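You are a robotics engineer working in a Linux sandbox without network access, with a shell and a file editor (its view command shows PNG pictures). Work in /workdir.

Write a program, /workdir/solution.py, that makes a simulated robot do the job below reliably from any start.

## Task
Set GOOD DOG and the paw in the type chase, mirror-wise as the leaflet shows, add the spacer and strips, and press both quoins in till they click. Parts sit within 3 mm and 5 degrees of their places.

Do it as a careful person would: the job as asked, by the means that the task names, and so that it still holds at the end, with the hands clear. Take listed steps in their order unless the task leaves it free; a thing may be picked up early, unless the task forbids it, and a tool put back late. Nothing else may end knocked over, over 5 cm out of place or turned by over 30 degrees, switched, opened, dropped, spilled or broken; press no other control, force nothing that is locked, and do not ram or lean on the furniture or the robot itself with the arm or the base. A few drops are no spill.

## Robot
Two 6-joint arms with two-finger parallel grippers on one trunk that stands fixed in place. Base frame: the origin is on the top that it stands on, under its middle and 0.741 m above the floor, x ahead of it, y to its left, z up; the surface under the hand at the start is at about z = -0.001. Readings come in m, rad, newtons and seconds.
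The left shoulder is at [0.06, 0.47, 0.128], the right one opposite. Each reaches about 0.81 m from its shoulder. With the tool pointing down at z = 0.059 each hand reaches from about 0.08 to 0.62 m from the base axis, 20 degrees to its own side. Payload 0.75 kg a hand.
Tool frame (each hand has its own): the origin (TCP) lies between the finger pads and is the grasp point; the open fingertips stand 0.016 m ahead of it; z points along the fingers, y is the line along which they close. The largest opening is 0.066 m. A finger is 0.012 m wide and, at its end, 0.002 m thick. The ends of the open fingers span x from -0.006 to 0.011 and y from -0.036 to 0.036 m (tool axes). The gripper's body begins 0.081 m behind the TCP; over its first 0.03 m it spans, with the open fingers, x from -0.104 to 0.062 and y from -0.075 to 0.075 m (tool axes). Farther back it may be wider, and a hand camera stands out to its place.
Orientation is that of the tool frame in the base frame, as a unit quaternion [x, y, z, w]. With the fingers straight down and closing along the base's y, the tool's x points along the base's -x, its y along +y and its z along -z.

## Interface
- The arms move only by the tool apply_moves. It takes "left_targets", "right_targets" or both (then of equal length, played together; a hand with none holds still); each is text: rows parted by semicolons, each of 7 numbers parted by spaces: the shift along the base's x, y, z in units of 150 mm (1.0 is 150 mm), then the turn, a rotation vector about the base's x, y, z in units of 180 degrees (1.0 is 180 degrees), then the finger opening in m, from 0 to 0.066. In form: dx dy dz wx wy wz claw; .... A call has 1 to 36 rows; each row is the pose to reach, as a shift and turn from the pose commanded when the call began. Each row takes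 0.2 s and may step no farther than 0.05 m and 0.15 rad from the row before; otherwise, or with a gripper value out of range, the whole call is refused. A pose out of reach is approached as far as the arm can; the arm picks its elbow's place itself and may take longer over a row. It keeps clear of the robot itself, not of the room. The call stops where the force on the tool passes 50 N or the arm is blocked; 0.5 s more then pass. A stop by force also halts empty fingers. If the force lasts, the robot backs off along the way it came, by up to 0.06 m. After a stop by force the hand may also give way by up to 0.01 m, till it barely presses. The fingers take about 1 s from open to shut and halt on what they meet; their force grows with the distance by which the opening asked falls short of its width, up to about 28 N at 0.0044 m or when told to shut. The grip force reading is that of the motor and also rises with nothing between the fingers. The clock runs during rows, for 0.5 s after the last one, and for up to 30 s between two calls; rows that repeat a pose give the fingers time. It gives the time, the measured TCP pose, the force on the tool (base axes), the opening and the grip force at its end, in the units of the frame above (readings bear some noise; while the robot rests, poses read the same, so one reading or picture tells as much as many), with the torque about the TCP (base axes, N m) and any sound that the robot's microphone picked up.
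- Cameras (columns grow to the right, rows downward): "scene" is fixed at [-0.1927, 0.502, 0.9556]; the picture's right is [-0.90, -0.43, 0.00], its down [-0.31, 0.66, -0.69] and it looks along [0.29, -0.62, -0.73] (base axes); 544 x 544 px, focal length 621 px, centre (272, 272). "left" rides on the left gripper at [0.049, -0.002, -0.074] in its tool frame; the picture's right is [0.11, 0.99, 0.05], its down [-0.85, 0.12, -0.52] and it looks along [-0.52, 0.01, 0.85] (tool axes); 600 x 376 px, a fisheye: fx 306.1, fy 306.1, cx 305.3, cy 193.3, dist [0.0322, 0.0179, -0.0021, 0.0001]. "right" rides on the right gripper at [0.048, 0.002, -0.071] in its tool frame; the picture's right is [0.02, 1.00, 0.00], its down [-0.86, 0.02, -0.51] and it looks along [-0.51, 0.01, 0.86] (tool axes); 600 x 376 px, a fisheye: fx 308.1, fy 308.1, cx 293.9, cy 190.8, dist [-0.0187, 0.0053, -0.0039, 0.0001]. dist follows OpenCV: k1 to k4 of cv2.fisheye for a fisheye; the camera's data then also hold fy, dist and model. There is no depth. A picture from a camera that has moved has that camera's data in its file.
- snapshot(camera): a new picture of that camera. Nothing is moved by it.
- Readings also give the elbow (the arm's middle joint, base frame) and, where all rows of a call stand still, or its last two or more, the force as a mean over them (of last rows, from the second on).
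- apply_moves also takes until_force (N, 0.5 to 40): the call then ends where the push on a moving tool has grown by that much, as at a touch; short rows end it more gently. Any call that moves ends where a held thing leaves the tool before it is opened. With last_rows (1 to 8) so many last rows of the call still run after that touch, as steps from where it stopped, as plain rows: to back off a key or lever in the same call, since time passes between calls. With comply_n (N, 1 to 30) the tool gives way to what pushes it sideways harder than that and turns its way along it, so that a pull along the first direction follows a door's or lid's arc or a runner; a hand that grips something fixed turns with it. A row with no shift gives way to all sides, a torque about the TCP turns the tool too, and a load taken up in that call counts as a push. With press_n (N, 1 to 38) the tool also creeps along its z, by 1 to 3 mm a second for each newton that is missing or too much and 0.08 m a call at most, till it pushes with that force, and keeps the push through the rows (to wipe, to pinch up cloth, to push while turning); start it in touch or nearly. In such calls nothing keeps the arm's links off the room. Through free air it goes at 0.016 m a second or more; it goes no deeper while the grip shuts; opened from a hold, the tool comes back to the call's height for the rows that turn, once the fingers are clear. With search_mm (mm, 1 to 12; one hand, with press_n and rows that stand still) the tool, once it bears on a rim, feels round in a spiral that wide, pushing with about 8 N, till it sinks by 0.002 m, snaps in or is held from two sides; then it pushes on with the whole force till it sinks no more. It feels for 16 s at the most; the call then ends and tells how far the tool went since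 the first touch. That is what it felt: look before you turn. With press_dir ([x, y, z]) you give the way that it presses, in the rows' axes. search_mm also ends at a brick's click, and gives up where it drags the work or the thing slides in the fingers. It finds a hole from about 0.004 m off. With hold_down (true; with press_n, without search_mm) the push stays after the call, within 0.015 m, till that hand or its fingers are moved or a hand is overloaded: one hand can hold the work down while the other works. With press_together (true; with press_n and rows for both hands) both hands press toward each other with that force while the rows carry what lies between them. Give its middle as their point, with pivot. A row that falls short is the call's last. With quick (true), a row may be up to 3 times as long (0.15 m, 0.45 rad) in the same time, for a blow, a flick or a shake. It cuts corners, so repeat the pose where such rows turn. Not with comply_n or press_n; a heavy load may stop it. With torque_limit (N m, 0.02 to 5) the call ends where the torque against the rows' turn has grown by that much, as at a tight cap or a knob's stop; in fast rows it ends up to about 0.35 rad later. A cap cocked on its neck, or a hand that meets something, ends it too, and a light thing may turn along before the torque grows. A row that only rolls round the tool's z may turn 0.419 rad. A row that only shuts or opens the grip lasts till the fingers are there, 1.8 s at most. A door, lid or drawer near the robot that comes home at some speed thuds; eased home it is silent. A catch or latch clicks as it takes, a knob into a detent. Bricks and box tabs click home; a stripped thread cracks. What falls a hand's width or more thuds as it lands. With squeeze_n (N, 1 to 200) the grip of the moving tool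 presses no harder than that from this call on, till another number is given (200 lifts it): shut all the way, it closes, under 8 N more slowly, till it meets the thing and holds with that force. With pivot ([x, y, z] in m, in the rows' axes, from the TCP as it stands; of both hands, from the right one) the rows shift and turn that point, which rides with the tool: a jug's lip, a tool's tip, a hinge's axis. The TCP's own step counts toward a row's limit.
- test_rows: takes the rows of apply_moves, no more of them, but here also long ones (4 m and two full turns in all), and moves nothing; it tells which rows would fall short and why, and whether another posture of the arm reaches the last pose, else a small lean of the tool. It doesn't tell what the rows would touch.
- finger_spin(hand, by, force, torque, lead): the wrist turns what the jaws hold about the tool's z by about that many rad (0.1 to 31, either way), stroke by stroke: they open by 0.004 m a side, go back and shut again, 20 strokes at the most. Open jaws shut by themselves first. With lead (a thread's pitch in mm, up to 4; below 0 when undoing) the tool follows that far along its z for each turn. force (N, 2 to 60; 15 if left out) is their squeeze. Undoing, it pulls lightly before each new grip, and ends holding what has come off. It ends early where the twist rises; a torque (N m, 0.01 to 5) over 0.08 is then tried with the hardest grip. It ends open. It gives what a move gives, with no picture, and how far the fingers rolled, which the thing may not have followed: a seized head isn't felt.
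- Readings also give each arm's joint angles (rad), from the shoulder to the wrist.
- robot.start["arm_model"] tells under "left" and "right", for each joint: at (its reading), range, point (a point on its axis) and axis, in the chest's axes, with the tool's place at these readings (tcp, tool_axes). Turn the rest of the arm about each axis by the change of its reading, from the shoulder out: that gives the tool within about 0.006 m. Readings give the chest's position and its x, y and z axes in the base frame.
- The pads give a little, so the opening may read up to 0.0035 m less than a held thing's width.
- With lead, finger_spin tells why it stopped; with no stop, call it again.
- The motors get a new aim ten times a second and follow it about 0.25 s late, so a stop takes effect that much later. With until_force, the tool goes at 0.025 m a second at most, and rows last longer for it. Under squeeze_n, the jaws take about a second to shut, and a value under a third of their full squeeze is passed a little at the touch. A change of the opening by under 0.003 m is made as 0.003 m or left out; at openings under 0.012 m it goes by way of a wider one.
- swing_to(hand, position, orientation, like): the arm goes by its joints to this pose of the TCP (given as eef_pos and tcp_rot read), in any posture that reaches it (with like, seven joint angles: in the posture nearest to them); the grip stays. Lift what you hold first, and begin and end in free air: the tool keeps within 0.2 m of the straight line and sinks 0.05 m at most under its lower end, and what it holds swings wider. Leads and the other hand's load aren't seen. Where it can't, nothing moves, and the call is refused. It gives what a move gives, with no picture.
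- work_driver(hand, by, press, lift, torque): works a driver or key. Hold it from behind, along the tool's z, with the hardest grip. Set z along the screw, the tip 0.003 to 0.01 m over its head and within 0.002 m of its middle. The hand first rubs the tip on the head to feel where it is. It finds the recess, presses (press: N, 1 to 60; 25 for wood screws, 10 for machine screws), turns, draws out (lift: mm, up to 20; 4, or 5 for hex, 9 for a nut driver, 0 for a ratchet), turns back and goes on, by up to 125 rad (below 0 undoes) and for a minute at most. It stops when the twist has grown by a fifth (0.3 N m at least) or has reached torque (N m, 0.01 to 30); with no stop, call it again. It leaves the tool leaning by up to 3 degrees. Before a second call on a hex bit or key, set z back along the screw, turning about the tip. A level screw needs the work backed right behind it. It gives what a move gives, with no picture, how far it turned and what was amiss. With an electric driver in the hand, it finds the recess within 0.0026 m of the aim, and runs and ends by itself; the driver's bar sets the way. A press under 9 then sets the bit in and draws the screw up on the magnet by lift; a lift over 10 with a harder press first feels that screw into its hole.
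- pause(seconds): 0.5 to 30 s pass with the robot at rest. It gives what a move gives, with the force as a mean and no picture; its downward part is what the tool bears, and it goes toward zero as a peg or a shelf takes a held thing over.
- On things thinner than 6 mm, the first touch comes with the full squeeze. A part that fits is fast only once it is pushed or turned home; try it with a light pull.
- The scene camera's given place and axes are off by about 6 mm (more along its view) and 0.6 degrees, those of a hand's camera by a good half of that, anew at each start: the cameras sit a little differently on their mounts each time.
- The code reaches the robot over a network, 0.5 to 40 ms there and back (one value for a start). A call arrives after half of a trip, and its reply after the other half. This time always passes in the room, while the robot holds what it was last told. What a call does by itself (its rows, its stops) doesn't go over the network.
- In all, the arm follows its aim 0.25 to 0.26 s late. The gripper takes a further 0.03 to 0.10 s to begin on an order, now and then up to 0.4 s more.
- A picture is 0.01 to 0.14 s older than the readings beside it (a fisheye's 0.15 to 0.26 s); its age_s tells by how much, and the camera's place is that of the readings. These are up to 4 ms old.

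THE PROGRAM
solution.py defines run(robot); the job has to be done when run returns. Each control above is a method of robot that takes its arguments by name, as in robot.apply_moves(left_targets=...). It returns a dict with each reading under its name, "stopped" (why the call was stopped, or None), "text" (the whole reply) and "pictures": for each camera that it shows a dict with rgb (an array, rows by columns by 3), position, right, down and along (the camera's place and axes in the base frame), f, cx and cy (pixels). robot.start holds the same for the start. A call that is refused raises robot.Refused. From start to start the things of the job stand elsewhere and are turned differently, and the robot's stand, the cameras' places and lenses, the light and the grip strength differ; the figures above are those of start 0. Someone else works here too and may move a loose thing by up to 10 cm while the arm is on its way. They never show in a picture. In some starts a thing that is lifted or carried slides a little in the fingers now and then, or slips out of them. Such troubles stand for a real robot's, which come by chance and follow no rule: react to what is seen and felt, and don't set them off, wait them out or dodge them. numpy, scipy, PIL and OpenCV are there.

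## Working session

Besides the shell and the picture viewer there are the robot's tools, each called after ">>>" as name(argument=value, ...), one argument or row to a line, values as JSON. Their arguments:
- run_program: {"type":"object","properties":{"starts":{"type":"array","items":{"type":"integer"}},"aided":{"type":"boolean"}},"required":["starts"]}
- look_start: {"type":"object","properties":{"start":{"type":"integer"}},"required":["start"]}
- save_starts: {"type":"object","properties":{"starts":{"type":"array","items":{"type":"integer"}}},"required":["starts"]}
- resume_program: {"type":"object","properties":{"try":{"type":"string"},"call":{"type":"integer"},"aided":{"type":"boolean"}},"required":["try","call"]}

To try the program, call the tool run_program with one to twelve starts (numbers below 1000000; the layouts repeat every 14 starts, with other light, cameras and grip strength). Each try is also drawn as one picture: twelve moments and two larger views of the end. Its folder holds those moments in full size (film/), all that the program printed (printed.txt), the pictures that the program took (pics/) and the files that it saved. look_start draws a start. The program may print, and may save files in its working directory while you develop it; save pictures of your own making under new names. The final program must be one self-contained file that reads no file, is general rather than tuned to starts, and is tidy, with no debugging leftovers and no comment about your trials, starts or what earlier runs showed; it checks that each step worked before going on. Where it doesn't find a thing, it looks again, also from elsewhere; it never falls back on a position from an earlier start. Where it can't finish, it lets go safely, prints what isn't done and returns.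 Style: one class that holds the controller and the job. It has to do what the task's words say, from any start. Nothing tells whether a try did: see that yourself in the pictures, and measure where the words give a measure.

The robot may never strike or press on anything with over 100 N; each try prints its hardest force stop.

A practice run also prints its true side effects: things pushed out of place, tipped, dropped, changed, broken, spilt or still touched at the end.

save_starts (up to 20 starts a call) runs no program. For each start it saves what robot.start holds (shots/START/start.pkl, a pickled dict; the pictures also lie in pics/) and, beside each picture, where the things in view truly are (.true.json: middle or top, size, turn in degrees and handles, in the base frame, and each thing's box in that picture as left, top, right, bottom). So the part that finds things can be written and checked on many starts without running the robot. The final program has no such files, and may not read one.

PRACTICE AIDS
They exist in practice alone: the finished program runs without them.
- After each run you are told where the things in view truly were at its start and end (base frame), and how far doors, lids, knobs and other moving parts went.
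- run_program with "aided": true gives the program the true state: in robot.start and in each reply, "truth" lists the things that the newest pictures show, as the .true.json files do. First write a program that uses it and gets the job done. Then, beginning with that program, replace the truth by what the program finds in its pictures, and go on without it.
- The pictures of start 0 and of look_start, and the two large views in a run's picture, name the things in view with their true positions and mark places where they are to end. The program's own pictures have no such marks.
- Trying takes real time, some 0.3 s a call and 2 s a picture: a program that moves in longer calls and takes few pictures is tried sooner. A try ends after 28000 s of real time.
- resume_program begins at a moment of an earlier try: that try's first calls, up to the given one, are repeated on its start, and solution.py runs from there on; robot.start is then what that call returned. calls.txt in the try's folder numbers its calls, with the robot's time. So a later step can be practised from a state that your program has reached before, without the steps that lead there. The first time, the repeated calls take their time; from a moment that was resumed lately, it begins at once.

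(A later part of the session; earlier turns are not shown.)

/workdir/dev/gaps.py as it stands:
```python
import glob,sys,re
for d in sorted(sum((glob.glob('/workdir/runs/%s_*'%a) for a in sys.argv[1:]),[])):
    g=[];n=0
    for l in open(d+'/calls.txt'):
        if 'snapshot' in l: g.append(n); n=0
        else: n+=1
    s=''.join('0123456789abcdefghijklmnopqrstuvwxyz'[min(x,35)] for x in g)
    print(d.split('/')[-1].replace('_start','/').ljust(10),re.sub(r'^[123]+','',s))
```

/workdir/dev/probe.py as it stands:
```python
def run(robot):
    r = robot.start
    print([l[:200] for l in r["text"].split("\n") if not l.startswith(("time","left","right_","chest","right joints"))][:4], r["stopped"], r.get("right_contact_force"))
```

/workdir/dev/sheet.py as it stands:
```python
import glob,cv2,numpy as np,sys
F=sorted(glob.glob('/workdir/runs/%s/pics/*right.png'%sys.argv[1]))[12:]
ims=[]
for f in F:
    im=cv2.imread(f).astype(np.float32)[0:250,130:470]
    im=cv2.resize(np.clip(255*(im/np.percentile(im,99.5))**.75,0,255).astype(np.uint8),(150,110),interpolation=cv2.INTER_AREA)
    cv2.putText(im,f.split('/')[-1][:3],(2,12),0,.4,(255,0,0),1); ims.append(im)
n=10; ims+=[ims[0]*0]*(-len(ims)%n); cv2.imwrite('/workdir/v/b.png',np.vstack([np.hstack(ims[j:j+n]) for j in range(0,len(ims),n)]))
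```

View /workdir/v/a.png

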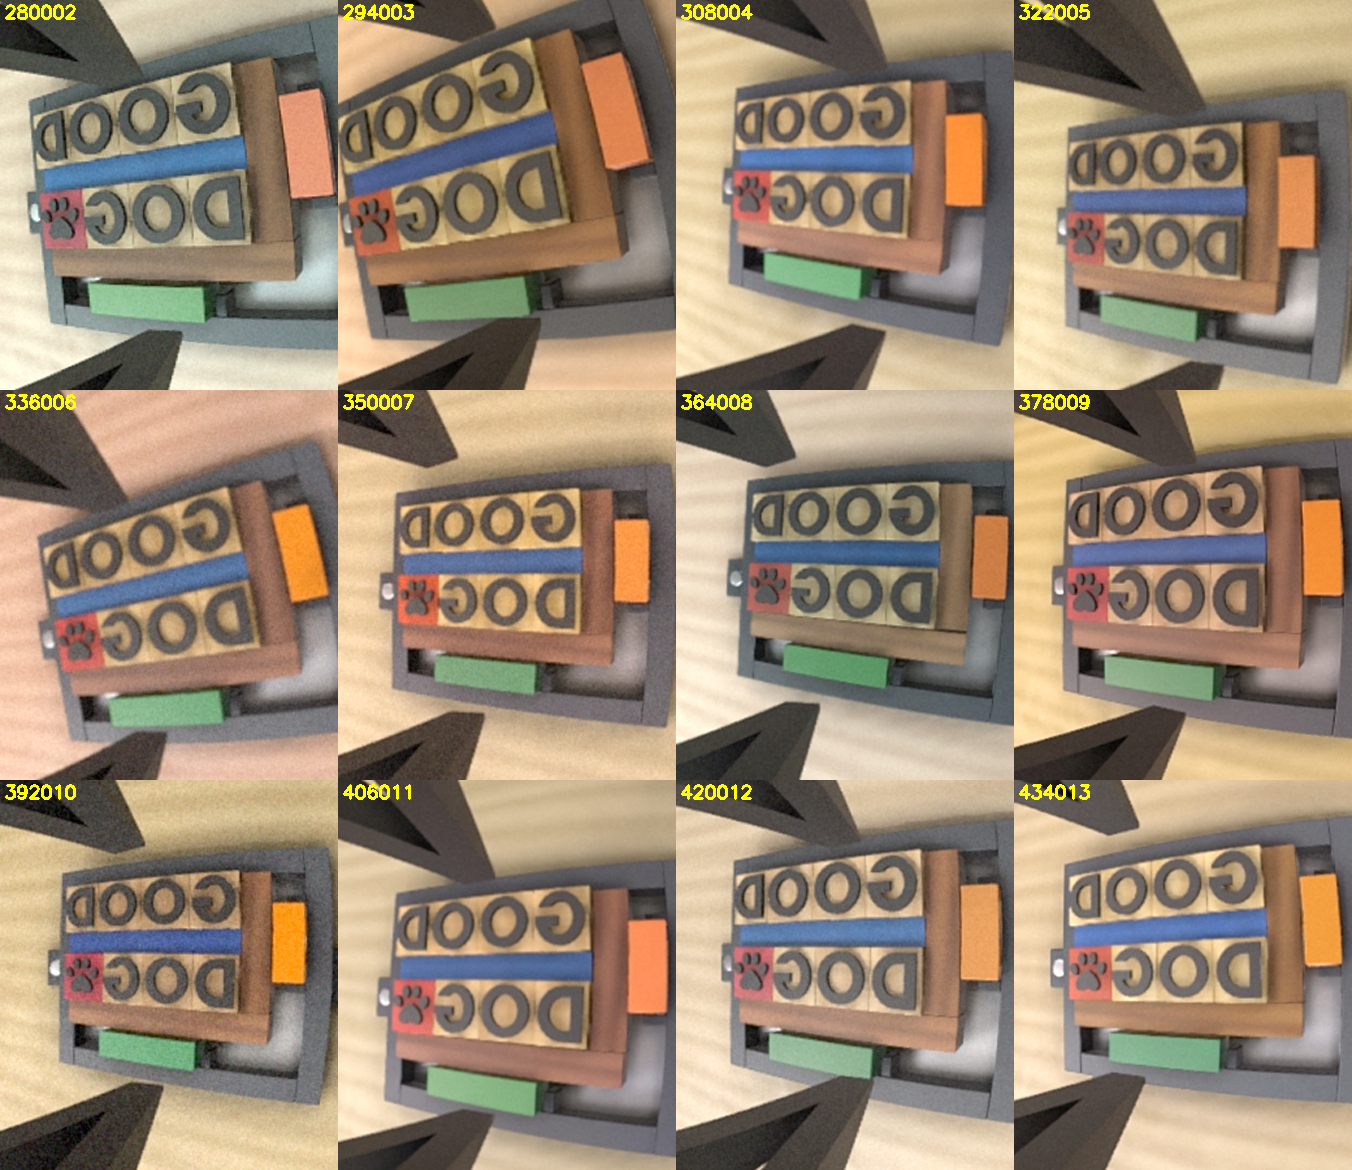

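```bash
cd /workdir/dev && python3 sheet.py 040_start364008 && for d in ../runs/040_*; do echo $d; cat $d/printed.txt; tail -1 $d/calls.txt | cut -c1-150; done; python3 gaps.py 040
```

```text
../runs/040_start280002
The forme is set and both quoins have clicked.
456 881.1 s apply_moves
../runs/040_start294003
The forme is set and both quoins have clicked.
467 923.4 s apply_moves
../runs/040_start308004
The forme is set and both quoins have clicked.
432 834.9 s apply_moves
../runs/040_start322005
The forme is set and both quoins have clicked.
484 939.1 s apply_moves
../runs/040_start336006
The forme is set and both quoins have clicked.
448 868.7 s apply_moves
../runs/040_start350007
The forme is set and both quoins have clicked.
417 800.9 s apply_moves
../runs/040_start364008
The forme is set and both quoins have clicked.
450 861.0 s apply_moves
../runs/040_start378009
The forme is set and both quoins have clicked.
473 903.0 s apply_moves
../runs/040_start392010
The forme is set and both quoins have clicked.
464 901.5 s apply_moves
../runs/040_start406011
The forme is set and both quoins have clicked.
474 915.6 s apply_moves
../runs/040_start420012
The forme is set and both quoins have clicked.
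435 833.0 s apply_moves
../runs/040_start434013
The forme is set and both quoins have clicked.
473 909.3 s apply_moves
040/280002 653d1533e1743b1b33b1553b1663c1633d1553b1663d1533d1853d15331161543116
040/294003 533c1533b1543c1733b1833b1733d1533b1633c1563c1533c1633bb1215331121712155311229
040/308004 633c1533b1533b1543c1543b1633c1643b1533d1533b1533b1a43e15331191533117
040/322005 533b1633b1563b1543d1533b1643cb1633b1563c1663b1553b1e1111533b15331111b161533118
040/336006 563cbb1543b1543b1543c1533b1643c1533b1533d1533b1533b1533d15331161533116
040/350007 633c1533b1553b1543b1533b1643b1743b1533b1633b1543b1543c153311c153311c
040/364008 553b1543b1543b1633d1543d1633c1533b1563b1643b1563b1543b1543118111c1111533116
040/378009 653c1553b1553c1543g1b63bb1633c1543b11543d1543b1543b1753b154311a165311c
040/392010 663c1533b1533c1533e1553b1633c1853b1563b1663c1663b1633b15431161d1111563116
040/406011 553c1543b1543b1533b1963c1743e1943c1653b1563b1563f1543cb1543119153311111b
040/420012 533e1643b1563b1533c1533b1633c16553b1563b1543c1533b1633b16331161533116
040/434013 573b1533b1563b1553b1863c1633d1553c1533c1663c1553c164133e154311g15431122c
```

View /workdir/v/b.png

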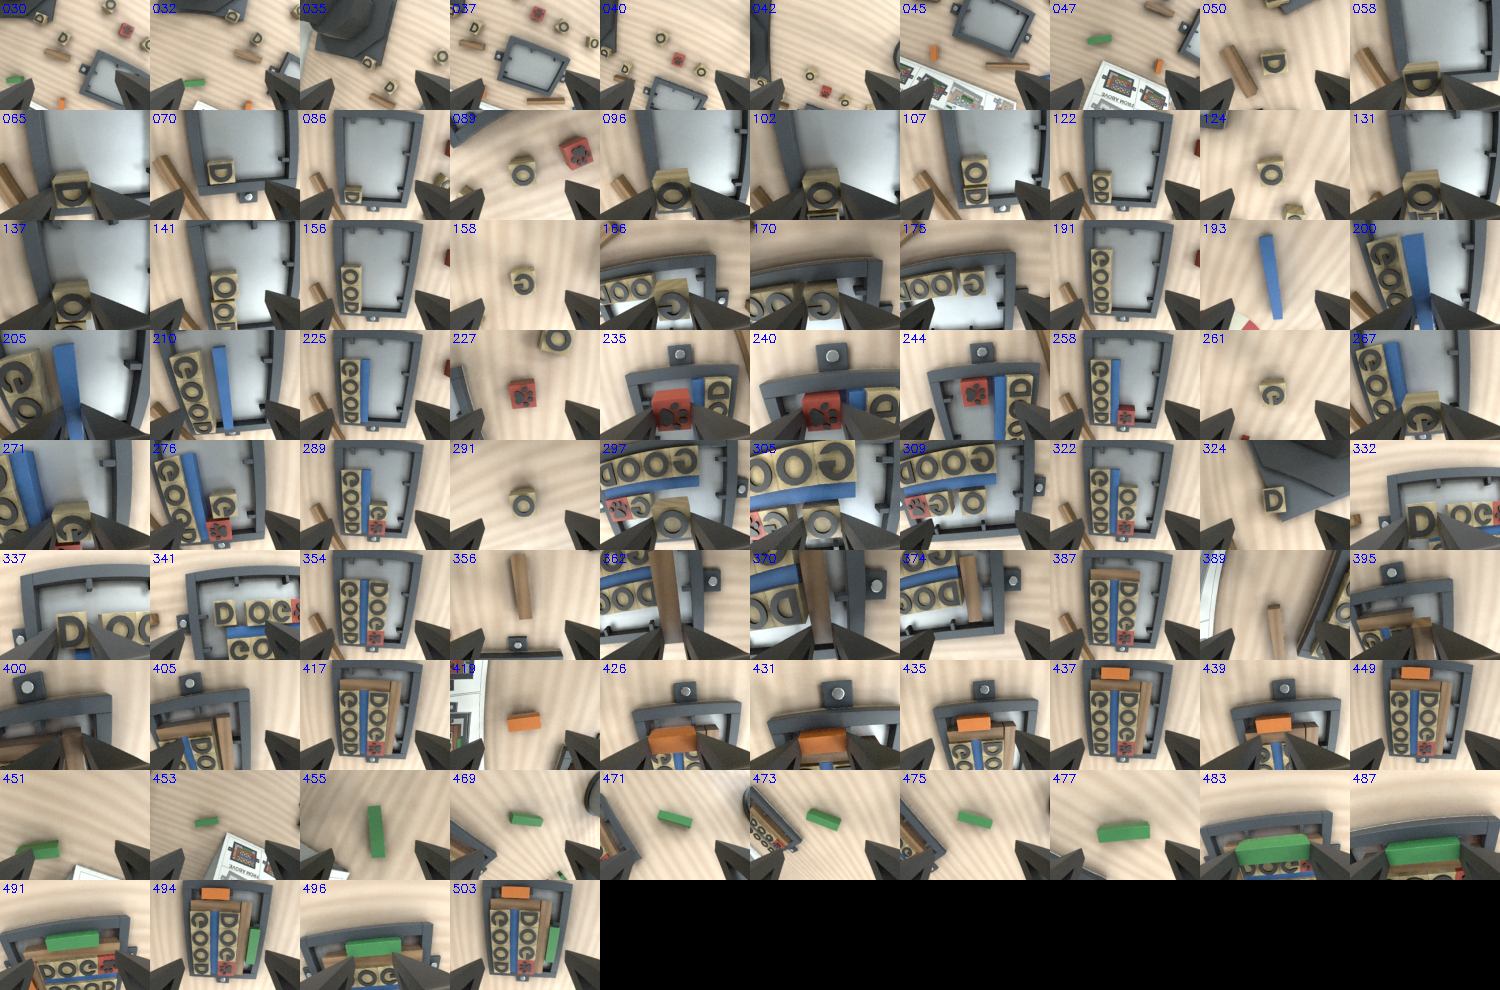

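```bash
cd /workdir && sed -n 1,140p solution.py
```

```text
"""Sets GOOD DOG and the paw in the type chase and locks the forme with its two quoins.

The right arm does the job and is guided by its own camera. Lengths are in mm, angles in rad,
poses are 4 x 4 matrices. The hand's frame is the tool frame moved to between the fingertips.
The chase's frame lies in the middle of its bed: x to the right and y to the top, as on the
leaflet. A part's frame lies in the middle of its body. The kit's measures are nominal; how
much larger or smaller this kit is, is measured.
"""
import re
from itertools import product
from types import SimpleNamespace as Record

import cv2
import numpy as np
from scipy.ndimage import gaussian_filter1d
from scipy.optimize import least_squares
from scipy.spatial.transform import Rotation

X, Y, Z = np.eye(3)

# The arm: how far its joints sag under load, how far they trail by friction without and per load,
# their stiffness (N mm / rad), and how far the robot's flank stands out beyond the shoulder.
SAG = np.array([0, 0.014, 0.009, 0.003, 0.006, 0])
PLAY = np.array([0.0025, 0.0025, 0.0035, 0.002, 0.003, 0.002]), np.array([0, 0.009, 0.003, 0, 0, 0])
STIFFNESS = 230e3
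FLANK = 80.0
BASE_RADIUS, MAST_RADIUS = 101.0, 35.0
MAST_BEND = (-55.0, 0.0)

# The hand: points round its body, and balls (place, radius) that have to keep off the robot's own parts.
OPEN = 66.0
TIP = np.array([3.0, 0.0, 15.8])
DOWN = np.diag([-1.0, 1.0, -1.0, 1.0])
HULL = np.array([(x, side * np.interp(x, (-104, -40, 40, 72), (35, 75, 75, 30)), -97)
                 for x, side in product(np.linspace(-104, 72, 9), np.linspace(-1, 1, 7))])
BALLS = np.array([(-4, 28, -60, 45), (-4, -28, -60, 45), (0, 30, 0, 20), (0, -30, 0, 20),
                  (-45, 0, -170, 30), (50, 0, -100, 15)])

# A hold: how the hand may lean along and across the fingers' pads, and the least clearance at which it is tried.
TILTS, ROLLS = np.radians(np.arange(-42, 43, 6)), np.radians(np.arange(-24, 25, 8))
GRAZE = -12.0

# The chase: half its inner size, its walls, and the ribs that guide the quoins.
HALF_X, HALF_Y = 64.0, 46.85
WALL, WALL_TOP, BED = 11.7, 11.4, 6.2
RIB_WIDTH, RIB_LENGTH = 4.2, 9.0
FOOT_RIBS, SIDE_RIBS = (-41.55, 17.97), (-5.32, 33.9)

# The parts: their sizes, how far a sign stands out of its block, the quoins' taper, hue and saturation.
SIZES = {"D": (22, 26, 22), "O": (26, 26, 22), "G": (24, 26, 22), "paw": (26, 26, 22),
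         "spacer": (98, 12, 17), "short strip": (64, 14, 17), "long strip": (112, 14, 17),
         "short quoin": (34, 14, 22), "long quoin": (54, 14, 22)}
TYPE = ("D", "O", "G", "paw")
RELIEF = 1.2
TAPER = (2.5, 6.0)
TAN, BROWN = ((5, 70), (0.12, 0.75)), ((-15, 50), (0.2, 0.8))
COLOURS = {"D": TAN, "O": TAN, "G": TAN, "paw": ((-35, 30), (0.3, 1)),
           "spacer": ((190, 255), (0.3, 1)), "short strip": BROWN, "long strip": BROWN,
           "short quoin": ((-5, 50), (0.4, 1)), "long quoin": ((90, 170), (0.2, 1))}

# The forme in the leaflet's order: each part's middle from the chase's top left corner, and its turn.
FORME = (("D", 11, -13, 0), ("O", 35, -13, 0), ("O", 61, -13, 0), ("G", 86, -13, 0), ("spacer", 49, -32, 0),
         ("paw", 13, -51, 0), ("G", 38, -51, 0), ("O", 63, -51, 0), ("D", 87, -51, 0),
         ("short strip", 105, -32, -90), ("long strip", 56, -71, 0),
         ("short quoin", 120.5, -32.55, -90), ("long quoin", 52.2, -86.2, 0))

# The table: the spots at which it is searched, its left end for this job, and how far the leaflet leans back.
CHASE_SPOTS = ((330, -170), (250, -130), (380, -100)), ((290, -80), (400, -250), (280, -230))
SEARCH_SPOTS = (*product((110, 220, 330, 440), (-390, -210, -30)), (20, -220), (220, 100))
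LEFT_END = 110.0
LEAFLET_LEAN = np.radians(27)

# The room left under what is carried, round a part as it is set down, and behind it for a finger.
HEADROOM, MARGIN, BEHIND = 12.0, 2.5, 10.5


class Typesetter:
    """The controller and the job."""

    def __init__(self, robot):
        self.robot = robot
        self.reply = robot.start
        arm = robot.start["arm_model"]["right"]
        points = 1000 * (np.array(arm["point"] + [arm["tcp"]]) + robot.start["chest position"])
        self.shoulder = points[1]
        upper, fore, hand = np.diff(points[[1, 3, 5, 7]], axis=0)
        self.links = np.linalg.norm([upper, fore, hand], axis=1)
        outward = np.array([np.cos(arm["at"][0]), np.sin(arm["at"][0]), 0])
        self.crank = np.arctan2(upper @ outward, upper[2]) - arm["at"][1]
        self.limits = np.array(arm["range"])[[0, 1, 3, 4, 5, 6]].T

        # What the arm was last told, how much more each joint sags and trails, and the way it last went.
        self.command = self.frame(self.forward(self.joints - SAG * self.load(self.joints))[:3, 3]) @ DOWN
        self.droop, self.trail = np.zeros(6), np.zeros(6)
        self.heading = np.zeros(6)
        self.opening = OPEN
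        self.halts = 0
        self.home = self.command @ self.frame(TIP)

        # Joint offsets (5), flex (4), flange (6), the chase's place and turn (4), the kit's scale.
        self.calibration = np.r_[np.zeros(19), 1.0]
        self.bracket = np.linalg.inv(self.reading()) @ self.camera_reading(robot.start["pictures"]["right"])
        self.mount = self.frame(-TIP) @ self.bracket
        self.sightings = []
        self.chase = np.eye(4)
        self.chase_shape = self.make_chase()
        self.shapes = {kind: self.make_part(kind) for kind in SIZES}
        self.white = np.ones(3)
        self.leaflet = None
        self.barred = []
        self.loose = []
        self.slots = []
        self.doubts = []
        self.held = None
        self.clicked = False

    # ------------------------------------------------------------------ poses

    @staticmethod
    def frame(shift=(0, 0, 0), turn=(0, 0, 0)):
        """The pose (or poses) with this shift and rotation vector."""
        shift, turn = np.broadcast_arrays(np.asarray(shift, float), np.asarray(turn, float))
        pose = np.zeros(shift.shape[:-1] + (4, 4))
        pose[..., :3, :3] = Rotation.from_rotvec(turn.copy()).as_matrix()
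        pose[..., :3, 3] = shift
        pose[..., 3, 3] = 1
        return pose

    @staticmethod
    def difference(a, b):
        """Shift and rotation vector from pose a to pose b, in a's axes."""
        step = np.linalg.inv(a) @ b
        return np.concatenate([step[..., :3, 3], Rotation.from_matrix(step[..., :3, :3]).as_rotvec()], -1)

    @staticmethod
    def apply(pose, points):
        return np.asarray(points) @ pose[:3, :3].T + pose[:3, 3]

    @staticmethod
    def yaw_of(pose):
```

```bash
cd /workdir; cat dev/gaps.py; ls runs/040_start336006; sed -n 1,5p runs/040_start336006/calls.txt; cp dev/probe.py solution.py
```

```text
import glob,sys,re
for d in sorted(sum((glob.glob('/workdir/runs/%s_*'%a) for a in sys.argv[1:]),[])):
    g=[];n=0
    for l in open(d+'/calls.txt'):
        if 'snapshot' in l: g.append(n); n=0
        else: n+=1
    s=''.join('0123456789abcdefghijklmnopqrstuvwxyz'[min(x,35)] for x in g)
    print(d.split('/')[-1].replace('_start','/').ljust(10),re.sub(r'^[123]+','',s))
calls.txt
film
film.png
pics
printed.txt
solution.py
1 4.0 s apply_moves
2 4.0 s snapshot
3 6.1 s apply_moves
4 6.1 s snapshot
5 8.7 s apply_moves
```

```bash
cd /workdir && for s in 336006 406011; do echo $s; awk '{t=$2; printf "%s%s:%.1f ", ($4=="snapshot"?"\nS":""), $1, t-p; p=t}' runs/040_start$s/calls.txt | tail -n +18; echo; done
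```

```text
336006
S34:0.0 35:4.5 
S36:0.0 37:3.2 
S38:0.0 39:2.5 
S40:0.0 41:3.3 
S42:0.0 43:3.5 
S44:0.0 45:2.5 
S46:0.0 47:4.8 
S48:0.0 49:2.3 50:1.7 51:1.3 52:1.9 53:5.2 
S54:0.0 55:2.1 56:1.5 57:2.3 58:2.6 59:2.1 60:1.7 
S61:0.0 62:1.7 63:2.2 64:1.7 
S65:0.0 66:5.0 67:1.3 68:1.7 69:2.1 70:2.1 71:2.4 72:5.3 73:1.3 74:1.7 75:2.1 76:2.3 77:4.8 
S78:0.0 79:2.8 80:1.3 81:1.7 82:2.0 83:2.3 84:5.3 85:1.5 86:1.8 87:1.9 88:2.3 89:4.7 
S90:0.0 91:2.8 92:1.6 93:1.7 94:1.7 95:2.3 96:5.3 97:1.6 98:1.7 99:1.9 100:2.3 101:4.7 
S102:0.0 103:2.5 
S104:0.0 105:2.6 106:1.7 107:1.3 108:1.9 109:3.6 
S110:0.0 111:2.0 112:1.7 113:1.7 114:1.7 
S115:0.0 116:1.9 117:1.9 118:1.7 
S119:0.0 120:2.6 121:1.3 122:1.7 123:2.1 124:2.3 125:5.4 126:1.5 127:1.7 128:2.1 129:2.3 130:4.8 
S131:0.0 132:2.9 
S133:0.0 134:2.6 135:1.8 136:1.5 137:1.9 138:5.2 
S139:0.0 140:2.2 141:1.5 142:1.7 143:1.7 
S144:0.0 145:1.8 146:1.9 147:1.7 
S148:0.0 149:4.8 150:1.5 151:1.7 152:2.0 153:2.3 154:5.3 155:1.5 156:1.7 157:2.5 158:2.4 159:4.7 
S160:0.0 161:3.8 
S162:0.0 163:2.3 164:1.7 165:1.3 166:2.1 167:4.7 
S168:0.1 169:2.1 170:2.0 171:1.9 172:1.7 
S173:0.0 174:1.8 175:1.9 176:1.7 
S177:0.0 178:4.8 179:1.3 180:1.5 181:1.7 182:2.0 183:2.3 184:5.3 185:1.3 186:1.8 187:2.3 188:2.3 189:4.7 
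S190:0.0 191:3.4 
S192:0.0 193:2.1 194:1.7 195:1.5 196:2.2 197:3.5 
S198:0.0 199:2.2 200:1.7 201:1.7 
S202:0.0 203:1.7 204:2.0 205:1.7 
S206:0.0 207:4.8 208:1.3 209:1.7 210:2.1 211:2.3 212:5.4 213:1.5 214:1.7 215:2.3 216:2.3 217:2.6 
S218:0.0 219:3.4 
S220:0.0 221:2.5 222:1.7 223:1.6 224:1.9 225:5.3 226:3.1 
S227:0.0 228:2.4 229:1.9 230:1.9 231:1.7 
S232:0.0 233:2.1 234:1.9 235:1.7 
S236:0.0 237:5.4 238:2.7 239:1.5 240:1.7 241:2.4 242:2.3 243:5.3 244:1.5 245:1.7 246:2.0 247:2.3 248:4.7 
S249:0.0 250:4.9 
S251:0.0 252:2.2 253:1.7 254:1.6 255:1.9 256:4.5 
S257:0.0 258:2.1 259:1.7 260:1.7 
S261:0.0 262:1.8 263:2.0 264:1.7 
S265:0.0 266:4.9 267:1.4 268:1.7 269:1.9 270:2.3 271:5.4 272:1.5 273:1.7 274:2.5 275:2.3 276:4.8 
S277:0.0 278:3.3 
S279:0.0 280:2.5 281:1.7 282:1.4 283:2.1 284:3.7 
S285:0.0 286:2.3 287:1.8 288:1.7 
S289:0.0 290:1.9 291:2.0 292:1.7 
S293:0.0 294:2.6 295:1.3 296:2.3 297:1.7 298:1.9 299:2.3 300:2.3 301:5.4 302:1.3 303:1.7 304:1.9 305:2.3 306:4.8 
S307:0.0 308:4.0 
S309:0.0 310:2.4 311:1.8 312:1.3 313:1.9 314:4.9 
S315:0.0 316:2.1 317:1.7 318:1.7 
S319:0.0 320:1.8 321:2.0 322:1.7 
S323:0.0 324:4.8 325:1.5 326:1.7 327:2.1 328:2.3 329:5.4 330:1.3 331:1.7 332:2.5 333:2.3 334:4.8 
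S335:0.0 336:2.9 
S337:0.0 338:2.5 339:1.7 340:1.3 341:1.9 342:4.8 
S343:0.0 344:2.1 345:1.7 346:1.7 
S347:0.0 348:1.5 349:1.9 350:1.7 
S351:0.0 352:4.8 353:1.5 354:1.8 355:3.1 356:2.3 357:5.3 358:1.5 359:1.7 360:2.1 361:2.4 362:4.7 
S363:0.0 364:3.6 
S365:0.0 366:2.5 367:1.7 368:1.6 369:2.1 370:4.1 
S371:0.0 372:2.4 373:1.8 374:1.7 
S375:0.0 376:1.3 377:1.9 378:1.7 
S379:0.0 380:4.8 381:1.5 382:1.3 383:1.7 384:2.1 385:2.3 386:5.4 387:1.5 388:1.5 389:1.7 390:2.1 391:2.2 392:2.5 
S393:0.0 394:3.2 
S395:0.0 396:2.3 397:1.7 398:1.5 399:1.9 400:2.7 
S401:0.0 402:2.0 403:1.7 404:1.7 
S405:0.0 406:1.7 407:2.0 408:1.7 
S409:0.0 410:1.8 
S411:0.0 412:2.2 
S413:0.0 414:2.2 415:1.7 416:1.3 417:0.9 418:2.1 419:2.0 
S420:0.0 421:4.5 
S422:0.0 423:2.4 424:1.7 425:1.5 426:1.9 427:5.2 
S428:0.0 429:1.9 430:2.0 431:1.7 
S432:0.0 433:1.6 434:1.9 435:1.7 
S436:0.0 437:4.2 
S438:0.0 439:4.7 
S440:0.0 441:2.0 442:1.7 443:1.3 444:0.9 445:2.1 446:4.2 
S447:0.0 448:5.2 
406011
S34:0.0 35:4.5 
S36:0.0 37:3.2 
S38:0.0 39:2.5 
S40:0.0 41:3.1 
S42:0.1 43:3.5 
S44:0.0 45:5.3 
S46:0.0 47:2.3 48:1.7 49:1.5 50:2.0 51:5.3 
S52:0.0 53:2.3 54:1.8 55:1.7 56:1.9 57:1.7 
S58:0.0 59:1.8 60:1.9 61:1.8 
S62:0.0 63:5.4 64:2.9 65:1.5 66:1.8 67:2.1 68:2.4 69:5.4 70:1.5 71:1.7 72:2.0 73:2.3 74:4.7 
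S75:0.1 76:3.5 
S77:0.0 78:2.4 79:1.7 80:1.5 81:2.2 82:4.1 
S83:0.0 84:2.3 85:1.6 86:1.7 87:1.9 
S88:0.0 89:1.8 90:2.0 91:1.7 
S92:0.0 93:2.6 94:1.5 95:1.8 96:2.1 97:2.3 98:5.4 99:1.5 100:1.9 101:2.4 102:2.3 103:4.7 
S104:0.1 105:3.5 
S106:0.0 107:2.4 108:1.7 109:1.4 110:1.9 111:4.2 
S112:0.0 113:2.1 114:2.1 115:1.9 116:1.8 
S117:0.0 118:1.9 119:1.9 120:1.7 
S121:0.0 122:4.8 123:1.6 124:1.9 125:1.9 126:2.3 127:5.4 128:1.5 129:1.7 130:2.6 131:2.3 132:4.8 
S133:0.0 134:3.9 
S135:0.0 136:2.5 137:1.7 138:1.6 139:2.1 140:5.0 
S141:0.0 142:2.2 143:1.7 144:1.7 
S145:0.0 146:1.9 147:1.9 148:1.7 
S149:0.0 150:4.8 151:1.5 152:1.8 153:1.9 154:2.3 155:5.4 156:1.5 157:1.7 158:2.6 159:2.3 160:4.8 
S161:0.0 162:3.8 
S163:0.0 164:2.4 165:3.0 166:2.5 167:1.7 168:1.8 169:1.7 170:1.5 171:1.9 172:4.2 
S173:0.0 174:2.1 175:1.3 176:1.4 177:1.5 178:1.9 179:1.8 
S180:0.0 181:1.7 182:2.0 183:1.7 
S184:0.0 185:4.8 186:1.3 187:1.8 188:1.3 189:2.1 190:2.3 191:5.4 192:1.5 193:1.7 194:2.8 195:2.3 196:2.6 
S197:0.0 198:3.8 
S199:0.0 200:2.4 201:1.7 202:1.6 203:1.3 204:1.9 205:5.5 206:3.1 
S207:0.0 208:2.5 209:1.7 210:1.9 211:1.8 
S212:0.0 213:1.8 214:1.9 215:1.8 
S216:0.0 217:5.4 218:2.7 219:1.5 220:1.6 221:1.9 222:2.7 223:2.8 224:2.3 225:5.3 226:1.6 227:1.7 228:1.9 229:2.4 230:4.7 
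S231:0.0 232:4.1 
S233:0.0 234:2.5 235:2.9 236:3.1 237:3.0 238:2.1 239:1.5 240:1.6 241:2.1 242:4.1 
S243:0.0 244:2.3 245:1.7 246:2.0 247:1.7 
S248:0.0 249:1.9 250:1.9 251:1.7 
S252:0.1 253:2.5 254:1.6 255:1.7 256:2.4 257:2.3 258:5.3 259:1.3 260:1.8 261:1.3 262:1.9 263:2.4 264:4.7 
S265:0.0 266:3.4 
S267:0.0 268:2.4 269:1.7 270:1.5 271:1.4 272:1.7 273:3.8 
S274:0.0 275:2.1 276:2.1 277:1.7 278:1.8 279:1.7 
S280:0.0 281:1.8 282:1.9 283:1.8 
S284:0.0 285:2.6 286:1.3 287:1.7 288:2.4 289:2.3 290:5.3 291:1.6 292:1.9 293:2.1 294:2.4 295:4.7 
S296:0.0 297:4.4 
S298:0.0 299:2.3 300:1.7 301:1.5 302:2.0 303:4.5 
S304:0.0 305:2.1 306:1.3 307:1.3 308:2.0 309:2.1 310:1.7 
S311:0.0 312:1.8 313:2.0 314:1.7 
S315:0.0 316:2.6 317:1.3 318:1.7 319:2.4 320:2.3 321:5.4 322:1.5 323:1.7 324:2.3 325:2.4 326:4.7 
S327:0.0 328:3.2 
S329:0.1 330:2.4 331:1.8 332:1.3 333:1.9 334:4.4 
S335:0.0 336:2.2 337:1.7 338:1.3 339:1.4 340:1.9 341:1.9 
S342:0.0 343:1.7 344:2.0 345:1.7 
S346:0.0 347:4.8 348:1.5 349:1.6 350:3.3 351:2.1 352:5.4 353:1.5 354:1.9 355:2.1 356:2.0 357:2.1 358:1.5 359:2.0 360:2.3 361:4.8 
S362:0.0 363:3.7 
S364:0.0 365:2.3 366:1.7 367:1.6 368:2.1 369:4.5 
S370:0.1 371:2.2 372:1.3 373:1.8 374:1.9 
S375:0.0 376:1.2 377:1.9 378:1.8 
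S379:0.0 380:4.8 381:1.5 382:1.3 383:1.7 384:2.2 385:2.3 386:5.4 387:1.3 388:1.7 389:2.1 390:2.2 391:2.5 
S392:0.1 393:5.2 394:1.5 395:1.8 396:1.9 397:2.3 398:5.4 399:1.3 400:1.7 401:1.8 402:2.3 403:2.5 
S404:0.1 405:3.3 
S406:0.0 407:2.4 408:1.8 409:1.5 410:1.9 411:3.2 
S412:0.0 413:2.0 414:1.8 415:1.9 416:1.9 
S417:0.0 418:1.8 419:1.9 420:1.7 
S421:0.0 422:1.8 
S423:0.0 424:2.3 
S425:0.0 426:2.2 427:1.7 428:1.3 429:1.4 430:1.3 431:1.3 432:0.9 433:2.2 434:1.7 
S435:0.0 436:4.2 
S437:0.0 438:2.3 439:1.7 440:1.3 441:1.9 442:4.8 
S443:0.0 444:2.1 445:1.9 446:1.7 
S447:0.1 448:1.8 449:1.9 450:1.7 
S451:0.0 452:4.2 
S453:0.1 454:1.9 
S455:0.0 456:1.9 
S457:0.0 458:1.9 
S459:0.1 460:4.6 
S461:0.1 462:1.9 463:1.8 464:2.3 465:1.3 466:1.3 467:1.3 468:1.4 469:1.3 470:0.9 471:2.2 472:4.1 
S473:0.0 474:5.7 
```

>>> resume_program(
  try="040_start336006",
  call=405,
)

```text
start 336006: the program ran to its end; ended at 795 s after 0 calls; force stops 1, the hardest at 50 N; side effects: type side quoin is still touched; picture: runs/043_start336006/film.png
truly, at the start (base frame, m): letter d block middle [0.16, -0.34, 0.011], turned -63.0 degrees; letter o block middle [0.186, -0.091, 0.011], turned 6.0 degrees; letter o block middle [0.273, -0.261, 0.011], turned 104.0 degrees; letter g block middle [0.074, -0.046, 0.011], turned -102.0 degrees; paw type block middle [0.114, -0.167, 0.011], turned 96.0 degrees; letter g block middle [0.164, 0.018, 0.011], turned -174.0 degrees; letter o block middle [0.232, 0.001, 0.011], turned -63.0 degrees; letter d block middle [0.284, -0.394, 0.011], turned 3.0 degrees; blue line spacer middle [0.338, 0.021, 0.008], turned -98.0 degrees; short wooden strip middle [0.224, -0.271, 0.008], turned -86.0 degrees; long wooden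 strip middle [0.427, 0.018, 0.008], turned -93.0 degrees; short quoin middle [0.387, -0.247, 0.01], turned -80.0 degrees; long quoin middle [0.378, -0.421, 0.01], turned -78.0 degrees; carousel ceiling middle [0.402, 0.58, 0.014], turned -89.0 degrees; carousel deck middle [0.304, 0.394, 0.09], turned -89.0 degrees; leaflet middle [0.578, 0.396, 0.123], turned -89.0 degrees
truly, at the end (base frame, m): letter d block middle [0.344, -0.09, 0.017], turned -89.0 degrees; letter o block middle [0.345, -0.143, 0.017], turned -89.0 degrees; letter o block middle [0.345, -0.115, 0.017], turned 91.0 degrees; letter g block middle [0.304, -0.119, 0.017], turned -89.0 degrees; paw type block middle [0.304, -0.093, 0.017], turned -89.0 degrees; letter g block middle [0.345, -0.169, 0.017], turned -89.0 degrees; letter o block middle [0.305, -0.145, 0.017], turned -89.0 degrees; letter d block middle [0.305, -0.171, 0.017], turned -89.0 degrees; blue line spacer middle [0.325, -0.13, 0.014], turned -89.0 degrees; short wooden strip middle [0.325, -0.189, 0.014], turned 1.0 degrees; long wooden strip middle [0.284, -0.138, 0.014], turned -89.0 degrees; short quoin middle [0.325, -0.206, 0.018], turned -89.0 degrees; long quoin middle [0.378, -0.421, 0.01], turned -78.0 degrees; carousel ceiling middle [0.402, 0.58, 0.014], turned -89.0 degrees; carousel deck middle [0.304, 0.394, 0.09], turned -89.0 degrees; leaflet middle [0.578, 0.396, 0.123], turned -89.0 degrees
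['taken'] None [0.2, 1.1, 4.1]
```

>>> resume_program(
  try="040_start406011",
  call=404,
)

```text
start 406011: the program ran to its end; ended at 803 s after 0 calls; force stops 1, the hardest at 50 N; side effects: none; picture: runs/044_start406011/film.png
truly, at the start (base frame, m): letter d block middle [0.068, -0.242, 0.005], turned -67.0 degrees; letter o block middle [0.405, -0.112, 0.005], turned -27.0 degrees; letter o block middle [0.216, -0.299, 0.005], turned 61.0 degrees; letter g block middle [0.185, 0.055, 0.005], turned -89.0 degrees; paw type block middle [0.128, -0.269, 0.005], turned 93.0 degrees; letter g block middle [0.283, 0.083, 0.005], turned 177.0 degrees; letter o block middle [0.146, -0.124, 0.005], turned -116.0 degrees; letter d block middle [0.182, -0.361, 0.005], turned 1.0 degrees; blue line spacer middle [0.356, 0.07, 0.002], turned -97.0 degrees; short wooden strip middle [0.356, -0.272, 0.002], turned -112.0 degrees; long wooden strip middle [0.467, 0.049, 0.002], turned -115.0 degrees; short quoin middle [0.413, -0.26, 0.004], turned -90.0 degrees; long quoin middle [0.381, -0.37, 0.004], turned -69.0 degrees; carousel pole middle [0.268, 0.552, 0.053], turned -93.0 degrees; carousel deck middle [0.347, 0.399, 0.084], turned -93.0 degrees; carousel pole middle [0.27, 0.588, 0.053], turned -93.0 degrees
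truly, at the end (base frame, m): letter d block middle [0.314, -0.164, 0.011], turned -93.0 degrees; letter o block middle [0.356, -0.113, 0.011], turned -93.0 degrees; letter o block middle [0.315, -0.139, 0.011], turned 87.0 degrees; letter g block middle [0.316, -0.114, 0.011], turned -93.0 degrees; paw type block middle [0.317, -0.088, 0.011], turned -93.0 degrees; letter g block middle [0.353, -0.165, 0.011], turned -93.0 degrees; letter o block middle [0.354, -0.139, 0.011], turned -93.0 degrees; letter d block middle [0.357, -0.088, 0.011], turned -93.0 degrees; blue line spacer middle [0.335, -0.126, 0.008], turned -93.0 degrees; short wooden strip middle [0.332, -0.184, 0.008], turned 177.0 degrees; long wooden strip middle [0.295, -0.131, 0.008], turned -93.0 degrees; short quoin middle [0.413, -0.26, 0.004], turned -90.0 degrees; long quoin middle [0.381, -0.37, 0.004], turned -69.0 degrees; leaflet middle [0.558, -0.276, 0.12], turned -98.0 degrees; carousel pole middle [0.268, 0.552, 0.053], turned -93.0 degrees; carousel deck middle [0.347, 0.399, 0.084], turned -93.0 degrees
['taken'] None [-3.9, -6.2, -1.7]
```

>>> resume_program(
  try="040_start336006",
  call=249,
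)

```text
start 336006: the program ran to its end; ended at 488 s after 0 calls; force stops 0; side effects: none; picture: runs/045_start336006/film.png
truly, at the start (base frame, m): letter d block middle [0.16, -0.34, 0.011], turned -63.0 degrees; letter o block middle [0.186, -0.091, 0.011], turned 6.0 degrees; letter o block middle [0.273, -0.261, 0.011], turned 104.0 degrees; letter g block middle [0.074, -0.046, 0.011], turned -102.0 degrees; paw type block middle [0.114, -0.167, 0.011], turned 96.0 degrees; letter g block middle [0.164, 0.018, 0.011], turned -174.0 degrees; letter o block middle [0.232, 0.001, 0.011], turned -63.0 degrees; letter d block middle [0.284, -0.394, 0.011], turned 3.0 degrees; blue line spacer middle [0.338, 0.021, 0.008], turned -98.0 degrees; short wooden strip middle [0.224, -0.271, 0.008], turned -86.0 degrees; long wooden strip middle [0.427, 0.018, 0.008], turned -93.0 degrees; short quoin middle [0.387, -0.247, 0.01], turned -80.0 degrees; long quoin middle [0.378, -0.421, 0.01], turned -78.0 degrees; carousel ceiling middle [0.402, 0.58, 0.014], turned -89.0 degrees; carousel deck middle [0.304, 0.394, 0.09], turned -89.0 degrees; leaflet middle [0.578, 0.396, 0.123], turned -89.0 degrees
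truly, at the end (base frame, m): letter d block middle [0.344, -0.09, 0.017], turned -89.0 degrees; letter o block middle [0.345, -0.143, 0.017], turned -89.0 degrees; letter o block middle [0.345, -0.115, 0.017], turned 91.0 degrees; letter g block middle [0.074, -0.046, 0.011], turned -102.0 degrees; paw type block middle [0.304, -0.093, 0.017], turned -89.0 degrees; letter g block middle [0.345, -0.169, 0.017], turned -89.0 degrees; letter o block middle [0.232, 0.001, 0.011], turned -63.0 degrees; letter d block middle [0.284, -0.394, 0.011], turned 3.0 degrees; blue line spacer middle [0.325, -0.13, 0.014], turned -89.0 degrees; short wooden strip middle [0.224, -0.271, 0.008], turned -86.0 degrees; long wooden strip middle [0.427, 0.018, 0.008], turned -93.0 degrees; short quoin middle [0.387, -0.247, 0.01], turned -80.0 degrees; long quoin middle [0.378, -0.421, 0.01], turned -78.0 degrees; carousel ceiling middle [0.402, 0.58, 0.014], turned -89.0 degrees; carousel deck middle [0.304, 0.394, 0.09], turned -89.0 degrees; leaflet middle [0.578, 0.396, 0.123], turned -89.0 degrees
['taken'] None [-0.2, 1.3, -3.9]
```

>>> resume_program(
  try="040_start406011",
  call=231,
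)

```text
start 406011: the program ran to its end; ended at 459 s after 0 calls; force stops 0; side effects: none; picture: runs/046_start406011/film.png
truly, at the start (base frame, m): letter d block middle [0.068, -0.242, 0.005], turned -67.0 degrees; letter o block middle [0.405, -0.112, 0.005], turned -27.0 degrees; letter o block middle [0.216, -0.299, 0.005], turned 61.0 degrees; letter g block middle [0.185, 0.055, 0.005], turned -89.0 degrees; paw type block middle [0.128, -0.269, 0.005], turned 93.0 degrees; letter g block middle [0.283, 0.083, 0.005], turned 177.0 degrees; letter o block middle [0.146, -0.124, 0.005], turned -116.0 degrees; letter d block middle [0.182, -0.361, 0.005], turned 1.0 degrees; blue line spacer middle [0.356, 0.07, 0.002], turned -97.0 degrees; short wooden strip middle [0.356, -0.272, 0.002], turned -112.0 degrees; long wooden strip middle [0.467, 0.049, 0.002], turned -115.0 degrees; short quoin middle [0.413, -0.26, 0.004], turned -90.0 degrees; long quoin middle [0.381, -0.37, 0.004], turned -69.0 degrees; carousel pole middle [0.268, 0.552, 0.053], turned -93.0 degrees; carousel deck middle [0.347, 0.399, 0.084], turned -93.0 degrees; carousel pole middle [0.27, 0.588, 0.053], turned -93.0 degrees
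truly, at the end (base frame, m): letter d block middle [0.068, -0.242, 0.005], turned -67.0 degrees; letter o block middle [0.356, -0.113, 0.011], turned -93.0 degrees; letter o block middle [0.216, -0.299, 0.005], turned 61.0 degrees; letter g block middle [0.185, 0.055, 0.005], turned -89.0 degrees; paw type block middle [0.317, -0.088, 0.011], turned -93.0 degrees; letter g block middle [0.353, -0.165, 0.011], turned -93.0 degrees; letter o block middle [0.354, -0.139, 0.011], turned -93.0 degrees; letter d block middle [0.357, -0.088, 0.011], turned -93.0 degrees; blue line spacer middle [0.335, -0.126, 0.008], turned -93.0 degrees; short wooden strip middle [0.356, -0.272, 0.002], turned -112.0 degrees; long wooden strip middle [0.467, 0.049, 0.002], turned -115.0 degrees; short quoin middle [0.413, -0.26, 0.004], turned -90.0 degrees; long quoin middle [0.381, -0.37, 0.004], turned -69.0 degrees; leaflet middle [0.558, -0.276, 0.12], turned -98.0 degrees; carousel pole middle [0.268, 0.552, 0.053], turned -93.0 degrees; carousel deck middle [0.347, 0.399, 0.084], turned -93.0 degrees
['taken'] None [1.7, 0.9, -4.3]
```

>>> resume_program(
  try="040_start336006",
  call=307,
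)

```text
start 336006: the program ran to its end; ended at 604 s after 0 calls; force stops 0; side effects: none; picture: runs/047_start336006/film.png
truly, at the start (base frame, m): letter d block middle [0.16, -0.34, 0.011], turned -63.0 degrees; letter o block middle [0.186, -0.091, 0.011], turned 6.0 degrees; letter o block middle [0.273, -0.261, 0.011], turned 104.0 degrees; letter g block middle [0.074, -0.046, 0.011], turned -102.0 degrees; paw type block middle [0.114, -0.167, 0.011], turned 96.0 degrees; letter g block middle [0.164, 0.018, 0.011], turned -174.0 degrees; letter o block middle [0.232, 0.001, 0.011], turned -63.0 degrees; letter d block middle [0.284, -0.394, 0.011], turned 3.0 degrees; blue line spacer middle [0.338, 0.021, 0.008], turned -98.0 degrees; short wooden strip middle [0.224, -0.271, 0.008], turned -86.0 degrees; long wooden strip middle [0.427, 0.018, 0.008], turned -93.0 degrees; short quoin middle [0.387, -0.247, 0.01], turned -80.0 degrees; long quoin middle [0.378, -0.421, 0.01], turned -78.0 degrees; carousel ceiling middle [0.402, 0.58, 0.014], turned -89.0 degrees; carousel deck middle [0.304, 0.394, 0.09], turned -89.0 degrees; leaflet middle [0.578, 0.396, 0.123], turned -89.0 degrees
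truly, at the end (base frame, m): letter d block middle [0.344, -0.09, 0.017], turned -89.0 degrees; letter o block middle [0.345, -0.143, 0.017], turned -89.0 degrees; letter o block middle [0.345, -0.115, 0.017], turned 91.0 degrees; letter g block middle [0.304, -0.119, 0.017], turned -89.0 degrees; paw type block middle [0.304, -0.093, 0.017], turned -89.0 degrees; letter g block middle [0.345, -0.169, 0.017], turned -89.0 degrees; letter o block middle [0.305, -0.145, 0.017], turned -89.0 degrees; letter d block middle [0.284, -0.394, 0.011], turned 3.0 degrees; blue line spacer middle [0.325, -0.13, 0.014], turned -89.0 degrees; short wooden strip middle [0.224, -0.271, 0.008], turned -86.0 degrees; long wooden strip middle [0.427, 0.018, 0.008], turned -93.0 degrees; short quoin middle [0.387, -0.247, 0.01], turned -80.0 degrees; long quoin middle [0.378, -0.421, 0.01], turned -78.0 degrees; carousel ceiling middle [0.402, 0.58, 0.014], turned -89.0 degrees; carousel deck middle [0.304, 0.394, 0.09], turned -89.0 degrees; leaflet middle [0.578, 0.396, 0.123], turned -89.0 degrees
['taken'] None [-4.7, -4.8, -0.6]
```

>>> resume_program(
  try="040_start406011",
  call=346,
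)

```text
start 406011: the program ran to its end; ended at 679 s after 0 calls; force stops 0; side effects: none; picture: runs/048_start406011/film.png
truly, at the start (base frame, m): letter d block middle [0.068, -0.242, 0.005], turned -67.0 degrees; letter o block middle [0.405, -0.112, 0.005], turned -27.0 degrees; letter o block middle [0.216, -0.299, 0.005], turned 61.0 degrees; letter g block middle [0.185, 0.055, 0.005], turned -89.0 degrees; paw type block middle [0.128, -0.269, 0.005], turned 93.0 degrees; letter g block middle [0.283, 0.083, 0.005], turned 177.0 degrees; letter o block middle [0.146, -0.124, 0.005], turned -116.0 degrees; letter d block middle [0.182, -0.361, 0.005], turned 1.0 degrees; blue line spacer middle [0.356, 0.07, 0.002], turned -97.0 degrees; short wooden strip middle [0.356, -0.272, 0.002], turned -112.0 degrees; long wooden strip middle [0.467, 0.049, 0.002], turned -115.0 degrees; short quoin middle [0.413, -0.26, 0.004], turned -90.0 degrees; long quoin middle [0.381, -0.37, 0.004], turned -69.0 degrees; carousel pole middle [0.268, 0.552, 0.053], turned -93.0 degrees; carousel deck middle [0.347, 0.399, 0.084], turned -93.0 degrees; carousel pole middle [0.27, 0.588, 0.053], turned -93.0 degrees
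truly, at the end (base frame, m): letter d block middle [0.314, -0.164, 0.011], turned -93.0 degrees; letter o block middle [0.356, -0.113, 0.011], turned -93.0 degrees; letter o block middle [0.315, -0.139, 0.011], turned 87.0 degrees; letter g block middle [0.316, -0.114, 0.011], turned -93.0 degrees; paw type block middle [0.317, -0.088, 0.011], turned -93.0 degrees; letter g block middle [0.353, -0.165, 0.011], turned -93.0 degrees; letter o block middle [0.354, -0.139, 0.011], turned -93.0 degrees; letter d block middle [0.357, -0.088, 0.011], turned -93.0 degrees; blue line spacer middle [0.335, -0.126, 0.008], turned -93.0 degrees; short wooden strip middle [0.31, -0.185, 0.008], turned 177.0 degrees; long wooden strip middle [0.467, 0.049, 0.002], turned -115.0 degrees; short quoin middle [0.413, -0.26, 0.004], turned -90.0 degrees; carousel pole middle [0.268, 0.552, 0.053], turned -93.0 degrees; leaflet middle [0.558, -0.276, 0.12], turned -98.0 degrees; carousel deck middle [0.347, 0.399, 0.084], turned -93.0 degrees; carousel pole middle [0.27, 0.588, 0.053], turned -93.0 degrees
['taken'] None [1.1, -0.3, -5.2]
```

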